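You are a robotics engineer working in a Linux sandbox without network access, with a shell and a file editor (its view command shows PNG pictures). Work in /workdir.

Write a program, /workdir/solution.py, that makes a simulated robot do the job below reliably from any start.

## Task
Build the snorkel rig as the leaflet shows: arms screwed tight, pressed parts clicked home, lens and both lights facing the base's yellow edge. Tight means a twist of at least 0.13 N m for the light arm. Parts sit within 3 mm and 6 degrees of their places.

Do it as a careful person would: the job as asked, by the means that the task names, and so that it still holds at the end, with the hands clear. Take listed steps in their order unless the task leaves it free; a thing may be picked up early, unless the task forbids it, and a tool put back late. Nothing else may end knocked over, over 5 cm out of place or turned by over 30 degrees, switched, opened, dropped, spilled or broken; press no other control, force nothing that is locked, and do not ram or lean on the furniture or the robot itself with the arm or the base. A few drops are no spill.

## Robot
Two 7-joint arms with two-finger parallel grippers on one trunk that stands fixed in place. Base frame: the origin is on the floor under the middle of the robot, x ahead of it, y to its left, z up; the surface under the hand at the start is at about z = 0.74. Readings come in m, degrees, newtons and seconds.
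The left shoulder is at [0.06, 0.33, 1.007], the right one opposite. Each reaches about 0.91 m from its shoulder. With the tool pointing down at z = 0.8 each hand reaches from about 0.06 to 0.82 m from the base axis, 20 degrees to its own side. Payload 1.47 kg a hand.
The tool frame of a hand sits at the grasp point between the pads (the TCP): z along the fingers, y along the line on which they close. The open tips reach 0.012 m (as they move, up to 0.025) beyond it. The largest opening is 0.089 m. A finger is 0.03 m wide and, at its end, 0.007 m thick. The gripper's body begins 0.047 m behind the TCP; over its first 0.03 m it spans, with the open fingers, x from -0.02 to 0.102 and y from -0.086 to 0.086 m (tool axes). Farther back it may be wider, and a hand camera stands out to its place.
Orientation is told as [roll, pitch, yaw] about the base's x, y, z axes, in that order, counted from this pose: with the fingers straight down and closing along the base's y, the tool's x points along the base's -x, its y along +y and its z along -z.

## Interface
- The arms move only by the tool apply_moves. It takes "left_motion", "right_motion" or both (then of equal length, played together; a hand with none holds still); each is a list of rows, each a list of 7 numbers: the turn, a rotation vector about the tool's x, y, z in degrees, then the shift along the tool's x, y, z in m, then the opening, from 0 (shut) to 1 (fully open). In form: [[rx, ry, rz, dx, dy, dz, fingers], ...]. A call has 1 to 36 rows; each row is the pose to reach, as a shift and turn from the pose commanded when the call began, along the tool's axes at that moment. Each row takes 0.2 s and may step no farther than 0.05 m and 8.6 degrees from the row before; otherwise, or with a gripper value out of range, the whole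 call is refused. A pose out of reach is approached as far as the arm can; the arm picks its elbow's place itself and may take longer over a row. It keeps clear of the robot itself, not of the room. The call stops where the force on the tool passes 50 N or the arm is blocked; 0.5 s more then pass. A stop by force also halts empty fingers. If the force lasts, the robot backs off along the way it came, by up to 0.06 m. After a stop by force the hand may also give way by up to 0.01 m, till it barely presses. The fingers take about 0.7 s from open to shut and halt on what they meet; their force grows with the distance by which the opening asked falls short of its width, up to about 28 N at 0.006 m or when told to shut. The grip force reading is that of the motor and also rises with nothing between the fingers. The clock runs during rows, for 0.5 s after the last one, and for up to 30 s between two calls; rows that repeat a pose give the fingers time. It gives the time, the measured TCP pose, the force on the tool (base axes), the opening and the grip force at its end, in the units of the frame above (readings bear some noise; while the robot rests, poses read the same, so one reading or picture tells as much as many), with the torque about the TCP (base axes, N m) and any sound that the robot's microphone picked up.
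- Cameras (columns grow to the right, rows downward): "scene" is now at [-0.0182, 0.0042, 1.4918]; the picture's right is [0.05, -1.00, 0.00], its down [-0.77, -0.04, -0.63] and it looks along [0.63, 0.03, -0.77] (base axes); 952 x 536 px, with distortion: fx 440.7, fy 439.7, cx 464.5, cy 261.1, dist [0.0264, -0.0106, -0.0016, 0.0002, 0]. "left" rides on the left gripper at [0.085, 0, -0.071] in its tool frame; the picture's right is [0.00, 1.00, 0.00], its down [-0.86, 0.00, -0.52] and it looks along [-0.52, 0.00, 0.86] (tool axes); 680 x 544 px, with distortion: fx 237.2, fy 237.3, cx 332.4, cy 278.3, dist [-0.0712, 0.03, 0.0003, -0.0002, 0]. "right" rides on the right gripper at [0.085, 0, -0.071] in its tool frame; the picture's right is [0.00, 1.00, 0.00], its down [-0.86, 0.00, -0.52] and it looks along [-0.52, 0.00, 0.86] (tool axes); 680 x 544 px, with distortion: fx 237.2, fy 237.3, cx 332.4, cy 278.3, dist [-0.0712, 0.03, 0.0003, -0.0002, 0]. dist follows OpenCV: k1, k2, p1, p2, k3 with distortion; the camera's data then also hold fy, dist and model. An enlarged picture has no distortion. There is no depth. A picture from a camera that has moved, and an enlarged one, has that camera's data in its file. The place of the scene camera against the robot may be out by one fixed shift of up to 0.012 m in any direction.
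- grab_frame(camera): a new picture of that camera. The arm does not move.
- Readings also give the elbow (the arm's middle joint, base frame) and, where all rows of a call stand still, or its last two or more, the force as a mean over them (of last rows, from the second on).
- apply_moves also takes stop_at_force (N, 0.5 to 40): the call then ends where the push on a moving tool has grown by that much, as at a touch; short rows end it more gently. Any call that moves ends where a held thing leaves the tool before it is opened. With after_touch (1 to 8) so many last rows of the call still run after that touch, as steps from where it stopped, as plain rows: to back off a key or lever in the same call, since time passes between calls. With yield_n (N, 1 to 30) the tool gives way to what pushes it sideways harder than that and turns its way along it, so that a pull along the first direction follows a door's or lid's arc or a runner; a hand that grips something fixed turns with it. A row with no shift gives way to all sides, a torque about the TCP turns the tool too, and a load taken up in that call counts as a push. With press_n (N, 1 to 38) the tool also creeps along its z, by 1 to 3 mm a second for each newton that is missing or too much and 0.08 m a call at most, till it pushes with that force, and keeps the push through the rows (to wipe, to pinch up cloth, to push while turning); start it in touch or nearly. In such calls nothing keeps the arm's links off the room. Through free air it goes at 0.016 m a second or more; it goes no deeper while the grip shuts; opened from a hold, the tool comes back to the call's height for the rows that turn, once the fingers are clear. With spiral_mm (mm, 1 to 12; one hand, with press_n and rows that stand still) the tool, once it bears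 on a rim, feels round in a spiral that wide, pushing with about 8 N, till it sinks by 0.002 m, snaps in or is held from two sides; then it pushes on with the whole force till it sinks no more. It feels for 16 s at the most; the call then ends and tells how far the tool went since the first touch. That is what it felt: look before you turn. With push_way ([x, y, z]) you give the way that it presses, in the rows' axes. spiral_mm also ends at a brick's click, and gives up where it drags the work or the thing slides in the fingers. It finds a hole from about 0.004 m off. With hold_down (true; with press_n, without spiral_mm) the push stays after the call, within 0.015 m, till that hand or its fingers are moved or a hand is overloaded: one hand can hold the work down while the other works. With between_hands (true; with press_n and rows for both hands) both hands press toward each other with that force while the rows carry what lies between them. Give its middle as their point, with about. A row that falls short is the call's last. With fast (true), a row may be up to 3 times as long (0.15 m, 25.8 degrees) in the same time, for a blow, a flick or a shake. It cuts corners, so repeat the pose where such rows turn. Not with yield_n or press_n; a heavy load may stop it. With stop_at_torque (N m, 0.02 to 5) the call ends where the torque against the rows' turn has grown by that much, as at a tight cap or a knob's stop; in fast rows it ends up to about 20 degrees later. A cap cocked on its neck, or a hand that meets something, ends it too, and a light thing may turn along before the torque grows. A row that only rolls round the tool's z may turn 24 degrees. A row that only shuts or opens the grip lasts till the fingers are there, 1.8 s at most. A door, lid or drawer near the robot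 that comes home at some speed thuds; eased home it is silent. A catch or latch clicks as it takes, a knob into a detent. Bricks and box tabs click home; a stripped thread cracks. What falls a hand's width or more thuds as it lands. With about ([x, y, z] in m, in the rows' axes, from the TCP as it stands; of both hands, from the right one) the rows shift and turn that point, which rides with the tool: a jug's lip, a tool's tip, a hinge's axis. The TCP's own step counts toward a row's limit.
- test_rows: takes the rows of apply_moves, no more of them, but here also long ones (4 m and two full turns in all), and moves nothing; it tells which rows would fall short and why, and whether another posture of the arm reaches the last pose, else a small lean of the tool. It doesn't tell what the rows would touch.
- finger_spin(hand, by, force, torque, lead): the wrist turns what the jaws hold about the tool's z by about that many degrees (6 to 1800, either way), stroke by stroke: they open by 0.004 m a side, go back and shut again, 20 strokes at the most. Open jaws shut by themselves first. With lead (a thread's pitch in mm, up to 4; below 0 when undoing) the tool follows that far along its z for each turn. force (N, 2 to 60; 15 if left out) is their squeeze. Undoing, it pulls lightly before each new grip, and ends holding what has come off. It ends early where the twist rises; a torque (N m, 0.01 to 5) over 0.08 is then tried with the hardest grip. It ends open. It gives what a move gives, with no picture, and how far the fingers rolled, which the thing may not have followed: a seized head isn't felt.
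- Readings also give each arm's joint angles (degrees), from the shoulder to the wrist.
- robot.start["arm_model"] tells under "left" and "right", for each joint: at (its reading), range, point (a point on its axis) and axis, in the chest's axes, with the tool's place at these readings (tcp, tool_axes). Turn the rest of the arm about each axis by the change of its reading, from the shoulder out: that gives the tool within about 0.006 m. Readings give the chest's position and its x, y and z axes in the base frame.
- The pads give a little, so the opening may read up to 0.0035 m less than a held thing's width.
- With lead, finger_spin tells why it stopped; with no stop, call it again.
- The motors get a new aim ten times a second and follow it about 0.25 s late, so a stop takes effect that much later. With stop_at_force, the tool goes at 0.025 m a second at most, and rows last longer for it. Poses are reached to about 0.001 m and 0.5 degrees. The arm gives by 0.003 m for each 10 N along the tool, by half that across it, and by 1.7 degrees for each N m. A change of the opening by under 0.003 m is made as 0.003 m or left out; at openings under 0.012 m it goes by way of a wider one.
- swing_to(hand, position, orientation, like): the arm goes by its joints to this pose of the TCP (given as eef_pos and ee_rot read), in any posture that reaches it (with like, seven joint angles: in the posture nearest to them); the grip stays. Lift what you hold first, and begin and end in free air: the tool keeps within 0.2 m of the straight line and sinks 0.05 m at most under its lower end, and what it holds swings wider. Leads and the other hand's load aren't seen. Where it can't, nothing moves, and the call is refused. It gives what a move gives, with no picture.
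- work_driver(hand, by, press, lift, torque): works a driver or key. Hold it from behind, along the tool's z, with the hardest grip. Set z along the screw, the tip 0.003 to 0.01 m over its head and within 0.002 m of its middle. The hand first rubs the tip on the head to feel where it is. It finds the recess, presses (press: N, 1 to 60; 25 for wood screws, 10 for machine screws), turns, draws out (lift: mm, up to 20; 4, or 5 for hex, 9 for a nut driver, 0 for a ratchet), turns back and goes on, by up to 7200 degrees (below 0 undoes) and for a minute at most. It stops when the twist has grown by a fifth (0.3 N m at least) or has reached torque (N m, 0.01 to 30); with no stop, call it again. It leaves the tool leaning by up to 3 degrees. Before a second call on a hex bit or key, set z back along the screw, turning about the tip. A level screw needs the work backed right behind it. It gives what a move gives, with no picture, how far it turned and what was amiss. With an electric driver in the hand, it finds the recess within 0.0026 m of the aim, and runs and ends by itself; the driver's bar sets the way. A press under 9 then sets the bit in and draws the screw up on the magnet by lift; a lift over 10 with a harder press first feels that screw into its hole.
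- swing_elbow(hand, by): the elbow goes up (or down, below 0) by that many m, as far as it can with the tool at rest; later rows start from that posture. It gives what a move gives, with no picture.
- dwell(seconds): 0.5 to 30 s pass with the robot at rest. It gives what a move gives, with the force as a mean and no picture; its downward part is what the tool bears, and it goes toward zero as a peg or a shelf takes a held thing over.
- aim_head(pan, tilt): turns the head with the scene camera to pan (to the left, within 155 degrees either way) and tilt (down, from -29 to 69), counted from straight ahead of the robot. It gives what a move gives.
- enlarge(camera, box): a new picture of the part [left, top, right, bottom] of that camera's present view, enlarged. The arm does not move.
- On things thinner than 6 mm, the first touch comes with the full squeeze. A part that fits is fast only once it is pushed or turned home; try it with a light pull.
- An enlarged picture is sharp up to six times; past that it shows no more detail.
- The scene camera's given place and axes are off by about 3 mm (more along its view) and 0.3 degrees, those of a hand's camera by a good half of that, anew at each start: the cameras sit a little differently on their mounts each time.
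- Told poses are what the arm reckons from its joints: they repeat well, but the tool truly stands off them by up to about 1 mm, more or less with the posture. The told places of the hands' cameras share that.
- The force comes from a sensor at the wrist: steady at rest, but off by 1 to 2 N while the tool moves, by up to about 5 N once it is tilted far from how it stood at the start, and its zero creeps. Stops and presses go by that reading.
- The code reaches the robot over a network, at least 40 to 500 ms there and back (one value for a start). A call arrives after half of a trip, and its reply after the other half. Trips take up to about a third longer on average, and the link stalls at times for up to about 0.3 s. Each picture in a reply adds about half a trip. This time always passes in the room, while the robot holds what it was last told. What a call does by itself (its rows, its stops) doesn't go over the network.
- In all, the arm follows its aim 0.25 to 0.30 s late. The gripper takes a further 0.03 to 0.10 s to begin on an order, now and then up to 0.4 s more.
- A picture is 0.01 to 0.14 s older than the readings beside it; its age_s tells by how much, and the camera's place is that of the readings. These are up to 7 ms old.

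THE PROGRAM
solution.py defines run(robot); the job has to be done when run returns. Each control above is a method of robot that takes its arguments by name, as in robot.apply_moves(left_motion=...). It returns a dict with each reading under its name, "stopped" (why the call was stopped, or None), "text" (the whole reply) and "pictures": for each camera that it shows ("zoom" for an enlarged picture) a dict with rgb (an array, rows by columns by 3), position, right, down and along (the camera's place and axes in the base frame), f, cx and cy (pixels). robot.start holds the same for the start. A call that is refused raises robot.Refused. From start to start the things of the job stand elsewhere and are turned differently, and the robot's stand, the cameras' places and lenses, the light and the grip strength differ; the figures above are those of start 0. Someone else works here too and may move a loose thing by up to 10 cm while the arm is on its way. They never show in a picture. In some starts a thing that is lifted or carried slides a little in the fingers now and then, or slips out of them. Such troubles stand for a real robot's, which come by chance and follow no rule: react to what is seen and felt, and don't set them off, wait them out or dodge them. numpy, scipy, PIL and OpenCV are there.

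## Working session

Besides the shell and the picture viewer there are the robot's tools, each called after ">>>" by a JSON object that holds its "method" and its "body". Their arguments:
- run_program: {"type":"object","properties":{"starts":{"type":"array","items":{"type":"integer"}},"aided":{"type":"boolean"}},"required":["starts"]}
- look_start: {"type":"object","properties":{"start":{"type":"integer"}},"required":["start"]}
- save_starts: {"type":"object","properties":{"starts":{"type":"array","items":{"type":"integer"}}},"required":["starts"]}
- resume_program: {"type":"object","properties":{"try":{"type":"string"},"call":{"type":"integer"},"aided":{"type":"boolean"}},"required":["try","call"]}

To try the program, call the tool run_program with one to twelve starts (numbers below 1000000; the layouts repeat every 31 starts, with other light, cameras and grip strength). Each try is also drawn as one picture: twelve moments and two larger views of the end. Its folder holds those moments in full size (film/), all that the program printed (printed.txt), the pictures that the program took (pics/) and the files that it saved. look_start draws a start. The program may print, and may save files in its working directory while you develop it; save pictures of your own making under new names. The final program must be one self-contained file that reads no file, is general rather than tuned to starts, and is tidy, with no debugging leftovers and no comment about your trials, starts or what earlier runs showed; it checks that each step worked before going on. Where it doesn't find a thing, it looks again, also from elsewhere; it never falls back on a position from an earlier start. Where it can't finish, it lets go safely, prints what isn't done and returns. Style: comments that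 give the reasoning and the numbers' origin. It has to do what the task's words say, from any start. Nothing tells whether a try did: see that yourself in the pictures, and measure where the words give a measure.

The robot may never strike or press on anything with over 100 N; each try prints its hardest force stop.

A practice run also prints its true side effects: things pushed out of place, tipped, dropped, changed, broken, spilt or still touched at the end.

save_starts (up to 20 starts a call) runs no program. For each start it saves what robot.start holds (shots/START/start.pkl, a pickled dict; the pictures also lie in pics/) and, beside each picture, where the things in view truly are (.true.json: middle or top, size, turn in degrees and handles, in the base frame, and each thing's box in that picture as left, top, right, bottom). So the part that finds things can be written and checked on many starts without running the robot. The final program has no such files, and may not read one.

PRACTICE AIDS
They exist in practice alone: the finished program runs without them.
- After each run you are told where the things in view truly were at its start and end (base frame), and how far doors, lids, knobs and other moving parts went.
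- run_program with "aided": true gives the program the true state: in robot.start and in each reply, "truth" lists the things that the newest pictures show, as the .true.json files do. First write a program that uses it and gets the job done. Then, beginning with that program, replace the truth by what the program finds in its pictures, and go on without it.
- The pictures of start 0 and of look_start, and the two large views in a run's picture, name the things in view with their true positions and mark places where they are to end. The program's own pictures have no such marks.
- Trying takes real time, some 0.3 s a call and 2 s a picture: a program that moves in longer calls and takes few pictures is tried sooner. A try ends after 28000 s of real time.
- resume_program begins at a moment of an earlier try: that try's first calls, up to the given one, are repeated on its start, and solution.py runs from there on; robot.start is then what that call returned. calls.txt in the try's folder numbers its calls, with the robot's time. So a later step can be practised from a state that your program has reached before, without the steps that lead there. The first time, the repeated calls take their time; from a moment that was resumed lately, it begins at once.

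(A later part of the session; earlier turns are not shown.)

View /workdir/pics/m.png

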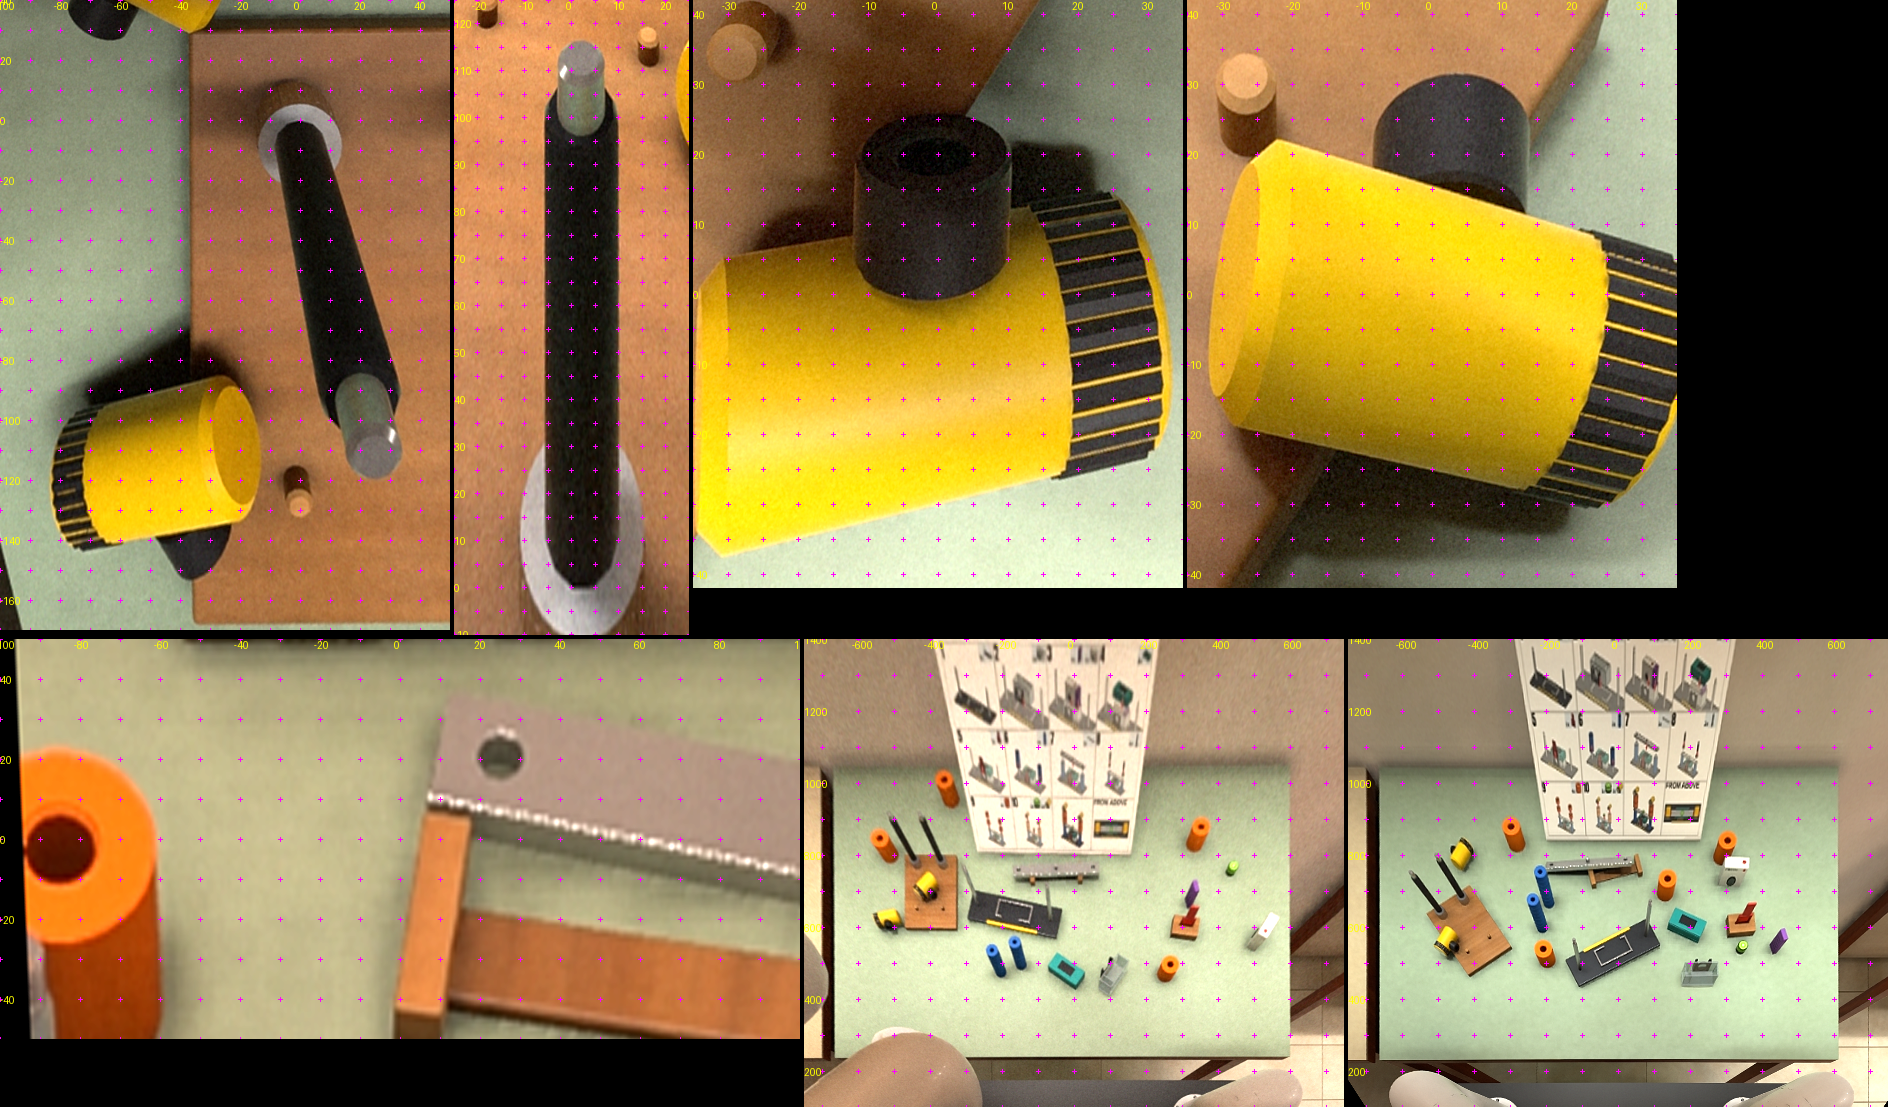

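```bash
cd /workdir && ls . src dev runs shots && cat src/00_head.py src/10_shapes.py
```

```text
.:
dev
pics
runs
shots
solution.py
src
start0

dev:
bundle.py
core.py
exp1.py
exp_common.py
fit1.pkl
fit1.py
lib0.py
mkexp.py
mont.py
ortho.py
pmodels.py

runs:
002_start1
003_start1
005_start1
006_start1
007_start0
007_start15
007_start3
007_start4
007_start7
007_start9
008_start13

shots:
0
1
10
11
12
13
14
15
16
17
18
19
2
3
31
32
33
34
35
36
37
38
4
5
6
7
8
9

src:
00_head.py
10_shapes.py
20_fit.py
30_hand.py
import itertools

import cv2
import numpy as np
from scipy.spatial.transform import Rotation

# ----------------------------------------------------------------------------------------------
# Rigid poses and shapes
# ----------------------------------------------------------------------------------------------

MM = 1e-3
UP = np.array([0.0, 0.0, 1.0])


def unit(v):
    v = np.asarray(v, float)
    return v / np.maximum(np.linalg.norm(v, axis=-1, keepdims=True), 1e-12)


def turn(axis, degrees):
    return Rotation.from_rotvec(unit(axis) * degrees, degrees=True).as_matrix()


def pose(position=(0, 0, 0), rotation=None):
    T = np.eye(4)
    T[:3, 3] = position
    if rotation is not None:
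        T[:3, :3] = rotation
    return T


def upright(x, y, z, yaw=0.0):
    return pose((x, y, z), turn(UP, yaw))


def inverse(T):
    return pose(-T[:3, :3].T @ T[:3, 3], T[:3, :3].T)


def carry(T, points):
    return np.asarray(points, float) @ T[:3, :3].T + T[:3, 3]


def shifted(T, by):
    return pose(T[:3, 3] + by, T[:3, :3])


def yaw_of(T):
    return np.degrees(np.arctan2(T[1, 0], T[0, 0]))


def lean_of(T):
    return np.degrees(np.arccos(np.clip(T[2, 2], -1, 1)))


def angle_between(A, B):
    return np.degrees(np.arccos(np.clip((np.trace(A[:3, :3].T @ B[:3, :3]) - 1) / 2, -1, 1)))


def distance(A, B):
    return np.linalg.norm(A[:3, 3] - B[:3, 3])


def wrapped(degrees, period=360.0):
    return (degrees + period / 2) % period - period / 2


def spaced(low, high, step):
    """The middles of equal pieces of low..high that are about one step long."""
    n = max(1, int(round((high - low) / step)))
    return low + (np.arange(n) + 0.5) * (high - low) / n


class Shape:
    """A rigid thing made of boxes and turned pieces (sizes given in mm, kept in m).

    It holds what the rest needs of it: solids (what hides things and what a hand may hit), edge
    samples (to fit its pose in a picture) and coloured skin samples (to find and recognise it).
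    """

    def __init__(self, step=2.0):
        self.step = step
        self.solids, self.rims, self.barrels, self.patches = [], [], [], []

    def _rim(self, points, along, side1, side2, bevel, weight):
        n = len(points)
        self.rims.append(np.c_[points, np.broadcast_to(along, (n, 3)), np.broadcast_to(side1, (n, 3)),
                               np.broadcast_to(side2, (n, 3)), np.tile([bevel, weight, len(self.solids)], (n, 1))])

    def _patch(self, points, normals, colour):
        if colour:
            n = len(points)
            self.patches.append(np.c_[points, np.broadcast_to(normals, (n, 3)),
                                      np.tile([COLOUR_INDEX[colour], len(self.solids)], (n, 1))])

    def box(self, x, y, z, colour=None, bevel=0.0, weight=1.0):
        low, high = np.sort(np.array([x, y, z], float), axis=1).T
        middle, half, axes = (low + high) / 2, (high - low) / 2, np.eye(3)
        for i in range(3):
            j, k = (i + 1) % 3, (i + 2) % 3
            run = spaced(-half[i] + bevel, half[i] - bevel, self.step)[:, None] * axes[i]
            for sj, sk in itertools.product((-1, 1), repeat=2):
                corner = middle + sj * (half[j] - bevel) * axes[j] + sk * (half[k] - bevel) * axes[k]
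                self._rim(corner + run, axes[i], sj * axes[j], sk * axes[k], bevel, weight)
            a, b = np.meshgrid(spaced(-half[j], half[j], 2 * self.step), spaced(-half[k], half[k], 2 * self.step))
            for s in (-1, 1):
                self._patch(middle + s * half[i] * axes[i] + a.reshape(-1, 1) * axes[j] + b.reshape(-1, 1) * axes[k],
                            s * axes[i], colour)
        self.solids.append([*middle, *half, -1])
        return self

    def turned(self, profile, colour=None, at=(0, 0, 0), axis=2, weight=1.0):
        """profile: (radius, height) corners from the bottom's middle, up the outside, to the top's middle."""
        profile, at, axes = np.array(profile, float), np.array(at, float), np.eye(3)
        w, u, v = axes[axis], axes[(axis + 1) % 3], axes[(axis + 2) % 3]
        edge = np.diff(profile, axis=0)
        normal = unit(np.c_[edge[:, 1], -edge[:, 0]])

        def spokes(radius, step):
            angle = spaced(0, 2 * np.pi, min(step / max(radius, 1e-6), np.pi / 6))[:, None]
            return np.cos(angle) * u + np.sin(angle) * v

        for i in range(1, len(profile) - 1):
            out = spokes(profile[i, 0], self.step)
            self._rim(at + profile[i, 0] * out + profile[i, 1] * w, np.cross(w, out),
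                      normal[i - 1, 0] * out + normal[i - 1, 1] * w, normal[i, 0] * out + normal[i, 1] * w, 0.0, weight)
        for i, (start, way) in enumerate(zip(profile, edge)):
            if normal[i, 0] > 0.999:
                run = spaced(start[1], start[1] + way[1], self.step)[:, None]
                self.barrels.append(np.c_[at + run * w, np.tile([*w, start[0], weight, len(self.solids)], (len(run), 1))])
            if normal[i, 0] > -0.5:
                for t in spaced(0, 1, 2 * self.step / np.linalg.norm(way)):
                    radius, height = start + t * way
                    out = spokes(radius, 2 * self.step)
                    self._patch(at + radius * out + height * w, normal[i, 0] * out + normal[i, 1] * w, colour)
        low, high, radius = profile[:, 1].min(), profile[:, 1].max(), profile[:, 0].max()
        self.solids.append([*(at + w * (low + high) / 2), *(radius * (u + v) + w * (high - low) / 2), axis])
        return self

    def rod(self, radius, z, colour=None, at=(0, 0, 0), axis=2, chamfer=0.0, weight=1.0):
        top = [(radius, z[1] - chamfer), (radius - chamfer, z[1])] if chamfer else [(radius, z[1])]
        return self.turned([(0, z[0]), (radius, z[0]), *top, (0, z[1])], colour, at, axis, weight)

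    def done(self):
        def stacked(rows, width, lengths):
            table = np.vstack(rows).astype(float) if rows else np.zeros((0, width))
            table[:, lengths] *= MM
            return table
        self.solids = stacked(self.solids, 7, [0, 1, 2, 3, 4, 5])
        self.rims = stacked(self.rims, 15, [0, 1, 2, 12])
        self.barrels = stacked(self.barrels, 9, [0, 1, 2, 6])
        self.patches = stacked(self.patches, 8, [0, 1, 2])
        low = (self.solids[:, :3] - self.solids[:, 3:6]).min(0)
        high = (self.solids[:, :3] + self.solids[:, 3:6]).max(0)
        self.middle, self.radius, self.top = (low + high) / 2, np.linalg.norm(high - low) / 2, high[2]
        return self

    def hides(self, points, eye, owners=None):
        """Which of the points lie behind one of the solids (their own left out) as seen from eye."""
        ray = eye - points
        hidden = np.zeros(len(points), bool)
        ray = np.where(np.abs(ray) < 1e-9, 1e-9, ray)
        for n, solid in enumerate(self.solids):
            start, half, axis = points - solid[:3], solid[3:6] - 0.15 * MM, int(solid[6])
            a, b = (-half - start) / ray, (half - start) / ray
            enter, leave = np.minimum(a, b).max(1), np.maximum(a, b).min(1)
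            if axis >= 0:
                flat = [i for i in range(3) if i != axis]
                s, r = start[:, flat], ray[:, flat]
                rr, sr = (r * r).sum(1), (s * r).sum(1)
                square = sr * sr - rr * ((s * s).sum(1) - half[flat[0]] ** 2)
                root = np.sqrt(np.maximum(square, 0))
                enter, leave = np.maximum(enter, (-sr - root) / rr), np.minimum(leave, (-sr + root) / rr)
            hit = (leave > np.maximum(enter, 0)) & (enter < 1)
            hidden |= hit if owners is None else hit & (owners != n)
        return hidden

    def gap(self, points):
        """Distance from each point to the nearest solid; below 0 inside."""
        best = np.full(len(points), np.inf)
        for solid in self.solids:
            d, axis = np.abs(points - solid[:3]), int(solid[6])
            if axis >= 0:
                i, j = (axis + 1) % 3, (axis + 2) % 3
                d = np.c_[np.hypot(d[:, i], d[:, j]) - solid[3 + i], d[:, axis] - solid[3 + axis]]
            else:
                d = d - solid[3:6]
            best = np.minimum(best, np.linalg.norm(np.maximum(d, 0), axis=1) + np.minimum(d.max(1), 0))
        return best

    def edges(self, eye):
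        """Edge samples that face the eye: points, tangents, weights, outward ways (0 at creases), owners."""
        core, along, side1, side2 = (self.rims[:, i:i + 3] for i in (0, 3, 6, 9))
        bevel, weight, owner = self.rims[:, 12:].T
        sight = unit(eye - core)
        front1, front2 = (side1 * sight).sum(1) > 0.03, (side2 * sight).sum(1) > 0.03
        between = unit(side1 + side2)
        across = unit(np.cross(along, sight))
        across *= np.sign((across * between).sum(1))[:, None]
        crease = front1 & front2
        points = core + bevel[:, None] * np.where(crease[:, None], between, across)
        # A crease is only a change of shade spread over the bevel, so it counts less than an outline.
        parts = [(points, along, weight * np.where(crease, 0.35, 1.0), across * ~crease[:, None], owner)]
        parts[0] = tuple(a[(front1 | front2) & (weight > 0)] for a in parts[0])
        barrels = self.barrels[self.barrels[:, 7] > 0]
        core, along, radius = barrels[:, :3], barrels[:, 3:6], barrels[:, 6:7]
        sight = eye - core
        sight -= along * (sight * along).sum(1, keepdims=True)
        sine = np.minimum(radius / np.maximum(np.linalg.norm(sight, axis=1, keepdims=True), 1e-9), 1)
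        for s in (-1, 1):
            out = unit(sight) * sine + s * np.cross(along, unit(sight)) * np.sqrt(1 - sine ** 2)
            parts.append(tuple(a[sine[:, 0] < 0.9] for a in (core + radius * out, along, barrels[:, 7], out, barrels[:, 8])))
        return [np.concatenate(column) for column in zip(*parts)]

    def seen_edges(self, eye):
        *columns, owner = self.edges(eye)
        free = ~self.hides(columns[0], eye, owner)
        return [column[free] for column in columns]

    def seen_skin(self, eye):
        """Skin samples in sight: points, colour numbers and how squarely each faces the eye."""
        facing = (self.patches[:, 3:6] * unit(eye - self.patches[:, :3])).sum(1)
        skin, facing = self.patches[facing > 0.15], facing[facing > 0.15]
        free = ~self.hides(skin[:, :3], eye, skin[:, 7])
        return skin[free, :3], skin[free, 6].astype(int), facing[free]


def hidden_by(things, points, eye):
    """Which points (base frame) lie behind any of these (shape, pose) pairs."""
    hidden = np.zeros(len(points), bool)
    ray = eye - points
    for shape, T in things:
        offset = carry(T, shape.middle) - points
        t = np.clip((offset * ray).sum(1) / (ray * ray).sum(1), 0, 1)
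        near = (np.linalg.norm(offset - t[:, None] * ray, axis=1) < shape.radius) & ~hidden
        if near.any():
            back = inverse(T)
            hidden[near] = shape.hides(carry(back, points[near]), carry(back, eye))
    return hidden
```

```bash
cd /workdir && cat src/20_fit.py src/30_hand.py
```

```text
# ----------------------------------------------------------------------------------------------
# Pictures, and fitting a shape's edges to them
# ----------------------------------------------------------------------------------------------

def sample(image, uv):
    """Bilinear values of an image at an (..., 2) array of pixel places."""
    flat = np.asarray(uv, np.float32).reshape(-1, 2)
    n = len(flat)
    padded = np.zeros((max(1, -(-n // 1024)) * 1024, 2), np.float32)
    padded[:n] = flat
    values = cv2.remap(image, padded.reshape(-1, 1024, 2), None, cv2.INTER_LINEAR, borderMode=cv2.BORDER_REPLICATE)
    return values.reshape(len(padded), *image.shape[2:])[:n].reshape(*np.shape(uv)[:-1], *image.shape[2:])


class View:
    """One picture with its camera. mount is the camera's true pose in its told one."""

    def __init__(self, picture, mount=None, blockers=()):
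        self.rgb = np.ascontiguousarray(picture["rgb"])
        self.size = np.array(self.rgb.shape[1::-1])
        axes = np.array([picture["right"], picture["down"], picture["along"]], float).T
        self.told = pose(picture["position"], Rotation.from_matrix(axes).as_matrix())
        self.focal = np.array([picture["f"], picture.get("fy", picture["f"])], float)
        self.centre = np.array([picture["cx"], picture["cy"]], float)
        self.dist = np.array(picture["dist"], float) if picture.get("dist") is not None else None
        self.blockers = list(blockers)
        self.remount(np.eye(4) if mount is None else mount)
        # Edges are measured as ratios of brightness, so that they count alike in light and shade;
        # the offset keeps the grain in black places from passing for edges.
        self.log = cv2.GaussianBlur(np.log(self.rgb.astype(np.float32) + 20), (0, 0), 0.8)

    def remount(self, mount):
        self.pose = self.told @ mount
        self.eye = self.pose[:3, 3]

    def depth(self, points):
        return (points - self.eye) @ self.pose[:3, 2]

    def project(self, points):
        local = (points - self.eye) @ self.pose[:3, :3]
        xy = local[..., :2] / np.maximum(local[..., 2:], 1e-3)
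        if self.dist is not None:
            k1, k2, p1, p2, k3 = self.dist
            x, y = xy[..., 0], xy[..., 1]
            r2 = x * x + y * y
            k = 1 + r2 * (k1 + np.minimum(r2, 4) * (k2 + r2 * k3))
            xy = np.stack([x * k + 2 * p1 * x * y + p2 * (r2 + 2 * x * x),
                           y * k + p1 * (r2 + 2 * y * y) + 2 * p2 * x * y], -1)
        return xy * self.focal + self.centre

    def on_level(self, uv, z):
        """Where the rays through these pixels meet the level plane at height z."""
        xy = (np.asarray(uv, float).reshape(-1, 2) - self.centre) / self.focal
        if self.dist is not None:
            xy = cv2.undistortPoints(xy[:, None], np.eye(3), self.dist)[:, 0]
        ray = np.c_[xy, np.ones(len(xy))] @ self.pose[:3, :3].T
        return self.eye + ray * ((z - self.eye[2]) / np.minimum(ray[:, 2:], -1e-3))

    def inside(self, uv, margin=2):
        return ((uv > margin) & (uv < self.size - 1 - margin)).all(-1)

    def shows(self, points, others=()):
        """Which points are in the frame and behind neither the hand nor the other things."""
        shown = self.inside(self.project(points)) & (self.depth(points) > 0.02)
        shown[shown] = ~hidden_by([*self.blockers, *others], points[shown], self.eye)
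        return shown

    def metres_per_pixel(self, point):
        return np.linalg.norm(point - self.eye) / self.focal[0] * (self.depth(point) / np.linalg.norm(point - self.eye))

    def edges_of(self, shape, T, others=()):
        """The shape's edge samples in sight: points, tangents, weights and outward ways (base frame)."""
        points, along, weight, out = shape.seen_edges(carry(inverse(T), self.eye))
        points, along, out = carry(T, points), along @ T[:3, :3].T, out @ T[:3, :3].T
        # An edge seen end-on is too short in the picture to be measured.
        weight = weight * (1 - (along * unit(self.eye - points)).sum(1) ** 2)
        keep = self.shows(points, others) & (weight > 0.03)
        return points[keep], along[keep], weight[keep], out[keep]

    def measure(self, points, along, reach):
        """Looks across each edge sample, reach metres to either side, for the edge in the picture.

        Gives the way across (base frame), how far along it the edge lies, and how clear it is (0..1).
        """
        across = unit(np.cross(along, points - self.eye))
        uv = self.project(points)
        tangent = unit(self.project(points + along * 1e-4) - uv)
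        normal = np.c_[-tangent[:, 1], tangent[:, 0]]
        gain = ((self.project(points + across * 1e-4) - uv) * normal).sum(1) / 1e-4
        across, gain = across * np.sign(gain)[:, None], np.abs(gain)
        span = max(reach * np.median(gain), 2.0)
        stride = max(1.0, span / 14)
        steps = np.arange(-int(span / stride) - 2, int(span / stride) + 3) * stride
        line = uv[:, None] + steps[None, :, None] * normal[:, None]
        profile = sum(sample(self.log, line + k * tangent[:, None]) for k in (-3, -1.5, 0, 1.5, 3)) / 5
        slope = np.linalg.norm(profile[:, 2:] - profile[:, :-2], axis=2) * self.inside(line[:, 1:-1], 1)
        left, mid, right = slope[:, :-2], slope[:, 1:-1], slope[:, 2:]
        # 0.05 is above the grain and the soft rim of a shadow; past about 0.3 an edge is as sure as can be.
        clear = np.where((mid >= left) & (mid > right) & (mid > 0.05), mid / (mid + 0.15), 0)
        best = (clear * np.exp(-(steps[2:-2] / span) ** 2)).argmax(1)
        left, mid, right, clear = (a[np.arange(len(best)), best] for a in (left, mid, right, clear))
        offset = steps[2:-2][best] + stride * 0.5 * (left - right) / np.minimum(left - 2 * mid + right, -1e-6)
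        return across, np.where(clear > 0, offset / gain, 0), clear


def nudged(T, delta, about):
    """T turned by delta[:3] (a rotation vector) about a point and shifted by delta[3:]."""
    R = Rotation.from_rotvec(delta[:3]).as_matrix()
    return pose(about + R @ (T[:3, 3] - about) + delta[3:], R @ T[:3, :3])


def offset_from(T, prior, about):
    """The delta with which nudged takes prior to T."""
    step = T @ inverse(prior)
    return np.r_[Rotation.from_matrix(step[:3, :3]).as_rotvec(), carry(step, about) - about]


def stiffness(degrees, millimetres, axes=np.eye(3)):
    """What is known beforehand about a pose: its spreads about and along three axes, as a weight matrix."""
    spread = np.r_[np.radians(np.broadcast_to(degrees, 3)), np.broadcast_to(millimetres, 3) * MM]
    frame = np.kron(np.eye(2), axes)
    return frame @ np.diag(spread ** -2.0) @ frame.T


def edge_rows(view, things, reach, about, others=()):
    """Least-squares rows for a common small move of some (shape, pose) pairs, from one view."""
    found = [view.edges_of(shape, T, [*others, *things[:i], *things[i + 1:]]) for i, (shape, T) in enumerate(things)]
    points, along, weight, _ = (np.concatenate(column) for column in zip(*found))
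    if len(points) < 6:
        return np.zeros((0, 6)), np.zeros(0), np.zeros(0), np.zeros(0)
    across, miss, clear = view.measure(points, along, reach)
    noise = max(0.1 * MM, 0.4 * view.metres_per_pixel(points.mean(0)))
    # Errors along one edge go together, so a view counts as some 40 readings however many samples it has.
    worth = weight * min(1.0, 40 / weight.sum()) / noise ** 2
    return np.c_[np.cross(points - about, across), across], miss, worth, clear


def fit(views, things, known, reach=3 * MM, others=(), prior=None):
    """Moves the (shape, pose) pairs as one body till their edges lie on those in the views.

    Gives the first one's pose and the share of the edges in sight that were met.
    """
    shape, T = things[0]
    prior = T if prior is None else prior
    riders = [(s, inverse(T) @ P) for s, P in things]
    about = carry(prior, shape.middle)
    finest = max(0.5 * MM, 1.5 * min(view.metres_per_pixel(about) for view in views))
    met = 0.0
    for reach in [*np.geomspace(max(reach, finest), finest, 5), finest]:
        rows = [edge_rows(view, [(s, T @ P) for s, P in riders], reach, about, others) for view in views]
        J, miss, worth, clear = (np.concatenate(column) for column in zip(*rows))
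        if len(miss) == 0:
            return T, 0.0
        drift, delta = offset_from(T, prior, about), np.zeros(6)
        for _ in range(4):
            w = worth * clear / (1 + ((miss - J @ delta) / (0.35 * reach)) ** 2) ** 2
            delta = np.linalg.solve(J.T @ (J * w[:, None]) + known, J.T @ (w * miss) - known @ drift)
        T = nudged(T, delta, about)
        met = np.average((clear > 0) * np.exp(-((miss - J @ delta) / (0.7 * finest)) ** 2), weights=worth)
    return T, met
# ----------------------------------------------------------------------------------------------
# The hands
# ----------------------------------------------------------------------------------------------

HANGING = np.diag([-1.0, 1.0, -1.0])  # the tool's axes at roll = pitch = yaw = 0
WIDEST = 0.089
MOST_ROWS = 36


def tool_axes(yaw, lean=(0.0, 0.0)):
    """The tool turned by yaw about the vertical, then leaned by a level rotation vector (degrees)."""
    return Rotation.from_rotvec([*lean, 0], degrees=True).as_matrix() @ turn(UP, yaw) @ HANGING


def yaw_and_lean(T):
    axis = np.cross(-UP, T[:3, 2])
    lean = unit(axis) * np.degrees(np.arctan2(np.linalg.norm(axis), -T[2, 2]))
    return yaw_of(Rotation.from_rotvec(-lean, degrees=True).as_matrix() @ T[:3, :3] @ HANGING), lean[:2]


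class Hand:
    """One arm with its gripper: keeps the readings and turns wanted poses into rows."""

    def __init__(self, robot, name):
        self.robot, self.name = robot, name
        self.side = 1 if name == "left" else -1
        self.shoulder = np.array([0.06, 0.33 * self.side, 1.007])
        self.read(robot.start)
        self.aim = self.pose
        self.fingers = 1.0

    def read(self, reply):
        self.reply = reply
        value = lambda key: np.array(reply[f"{self.name}_{key}"], float)
        axes = Rotation.from_euler("xyz", value("ee_rot"), degrees=True).as_matrix() @ HANGING
        self.pose = pose(value("eef_pos"), axes)
        self.force, self.torque = value("wrist_force"), value("wrist_torque")
        self.opening, self.joints = float(value("opening")), value("joint angles")
        return reply

    def bearing(self, position):
        return np.degrees(np.arctan2(position[1] - self.shoulder[1], position[0] - self.shoulder[0]))

    def roll(self, T):
        """The wrist's turn for a pose, 0 with the camera straight away from the shoulder.

        The last joint ends at 175 degrees either way, so no move may take this through 180.
        """
        return wrapped(yaw_and_lean(T)[0] - self.bearing(T[:3, 3]) - 180)

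    def present_roll(self):
        roll = self.roll(self.aim)
        return roll - 360 * np.round((roll - self.side * self.joints[6]) / 360)

    def steps(self, poses, metres=0.048, degrees=8.0):
        """Poses a row apart along straight lines from the present aim through these poses."""
        here, roll, out = self.aim, self.present_roll(), []
        for there in poses:
            lean, next_lean = yaw_and_lean(here)[1], yaw_and_lean(there)[1]
            next_roll = self.roll(there)
            if abs(wrapped(next_roll - roll)) < 25 and abs(roll + wrapped(next_roll - roll)) < 205:
                next_roll = roll + wrapped(next_roll - roll)
            yaw = roll + self.bearing(here[:3, 3]) + 180
            spin = next_roll + self.bearing(there[:3, 3]) + 180 - yaw
            swing = abs(spin) + np.linalg.norm(next_lean - lean)
            n = int(np.ceil(max(distance(here, there) / metres, swing / degrees, 1)))
            out += [pose(here[:3, 3] + (there[:3, 3] - here[:3, 3]) * t, tool_axes(yaw + spin * t, lean + (next_lean - lean) * t))
                    for t in np.arange(1, n + 1) / n]
            here, roll = there, next_roll
        return out

    def rows(self, poses):
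        moves = [inverse(self.aim) @ T for T in poses]
        return [[*map(float, Rotation.from_matrix(M[:3, :3]).as_rotvec(degrees=True)), *map(float, M[:3, 3]), self.fingers]
                for M in moves]

    def play(self, poses, **options):
        """Plays poses as rows; gives why the arm stopped, or None."""
        for i in range(0, len(poses), MOST_ROWS):
            chunk = poses[i:i + MOST_ROWS]
            reply = self.read(self.robot.apply_moves(**{f"{self.name}_motion": self.rows(chunk)}, **options))
            follows = not reply["stopped"] and "press_n" not in options and distance(chunk[-1], self.pose) < 0.012
            self.aim = chunk[-1] if follows else self.pose
            if reply["stopped"]:
                return reply["stopped"]
        return None

    def move(self, *poses, metres=0.048, **options):
        return self.play(self.steps(poses, metres), **options)

    def set_opening(self, width):
        self.fingers = float(np.clip(width / WIDEST, 0, 1))
        return self.play([self.aim])

    def swing(self, T, like=None):
        angles = Rotation.from_matrix(T[:3, :3] @ HANGING).as_euler("xyz", degrees=True)
        extra = {} if like is None else {"like": [float(q) for q in like]}
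        self.read(self.robot.swing_to(hand=self.name, position=T[:3, 3].tolist(), orientation=angles.tolist(), **extra))
        self.aim = T if distance(T, self.pose) < 0.004 else self.pose
```

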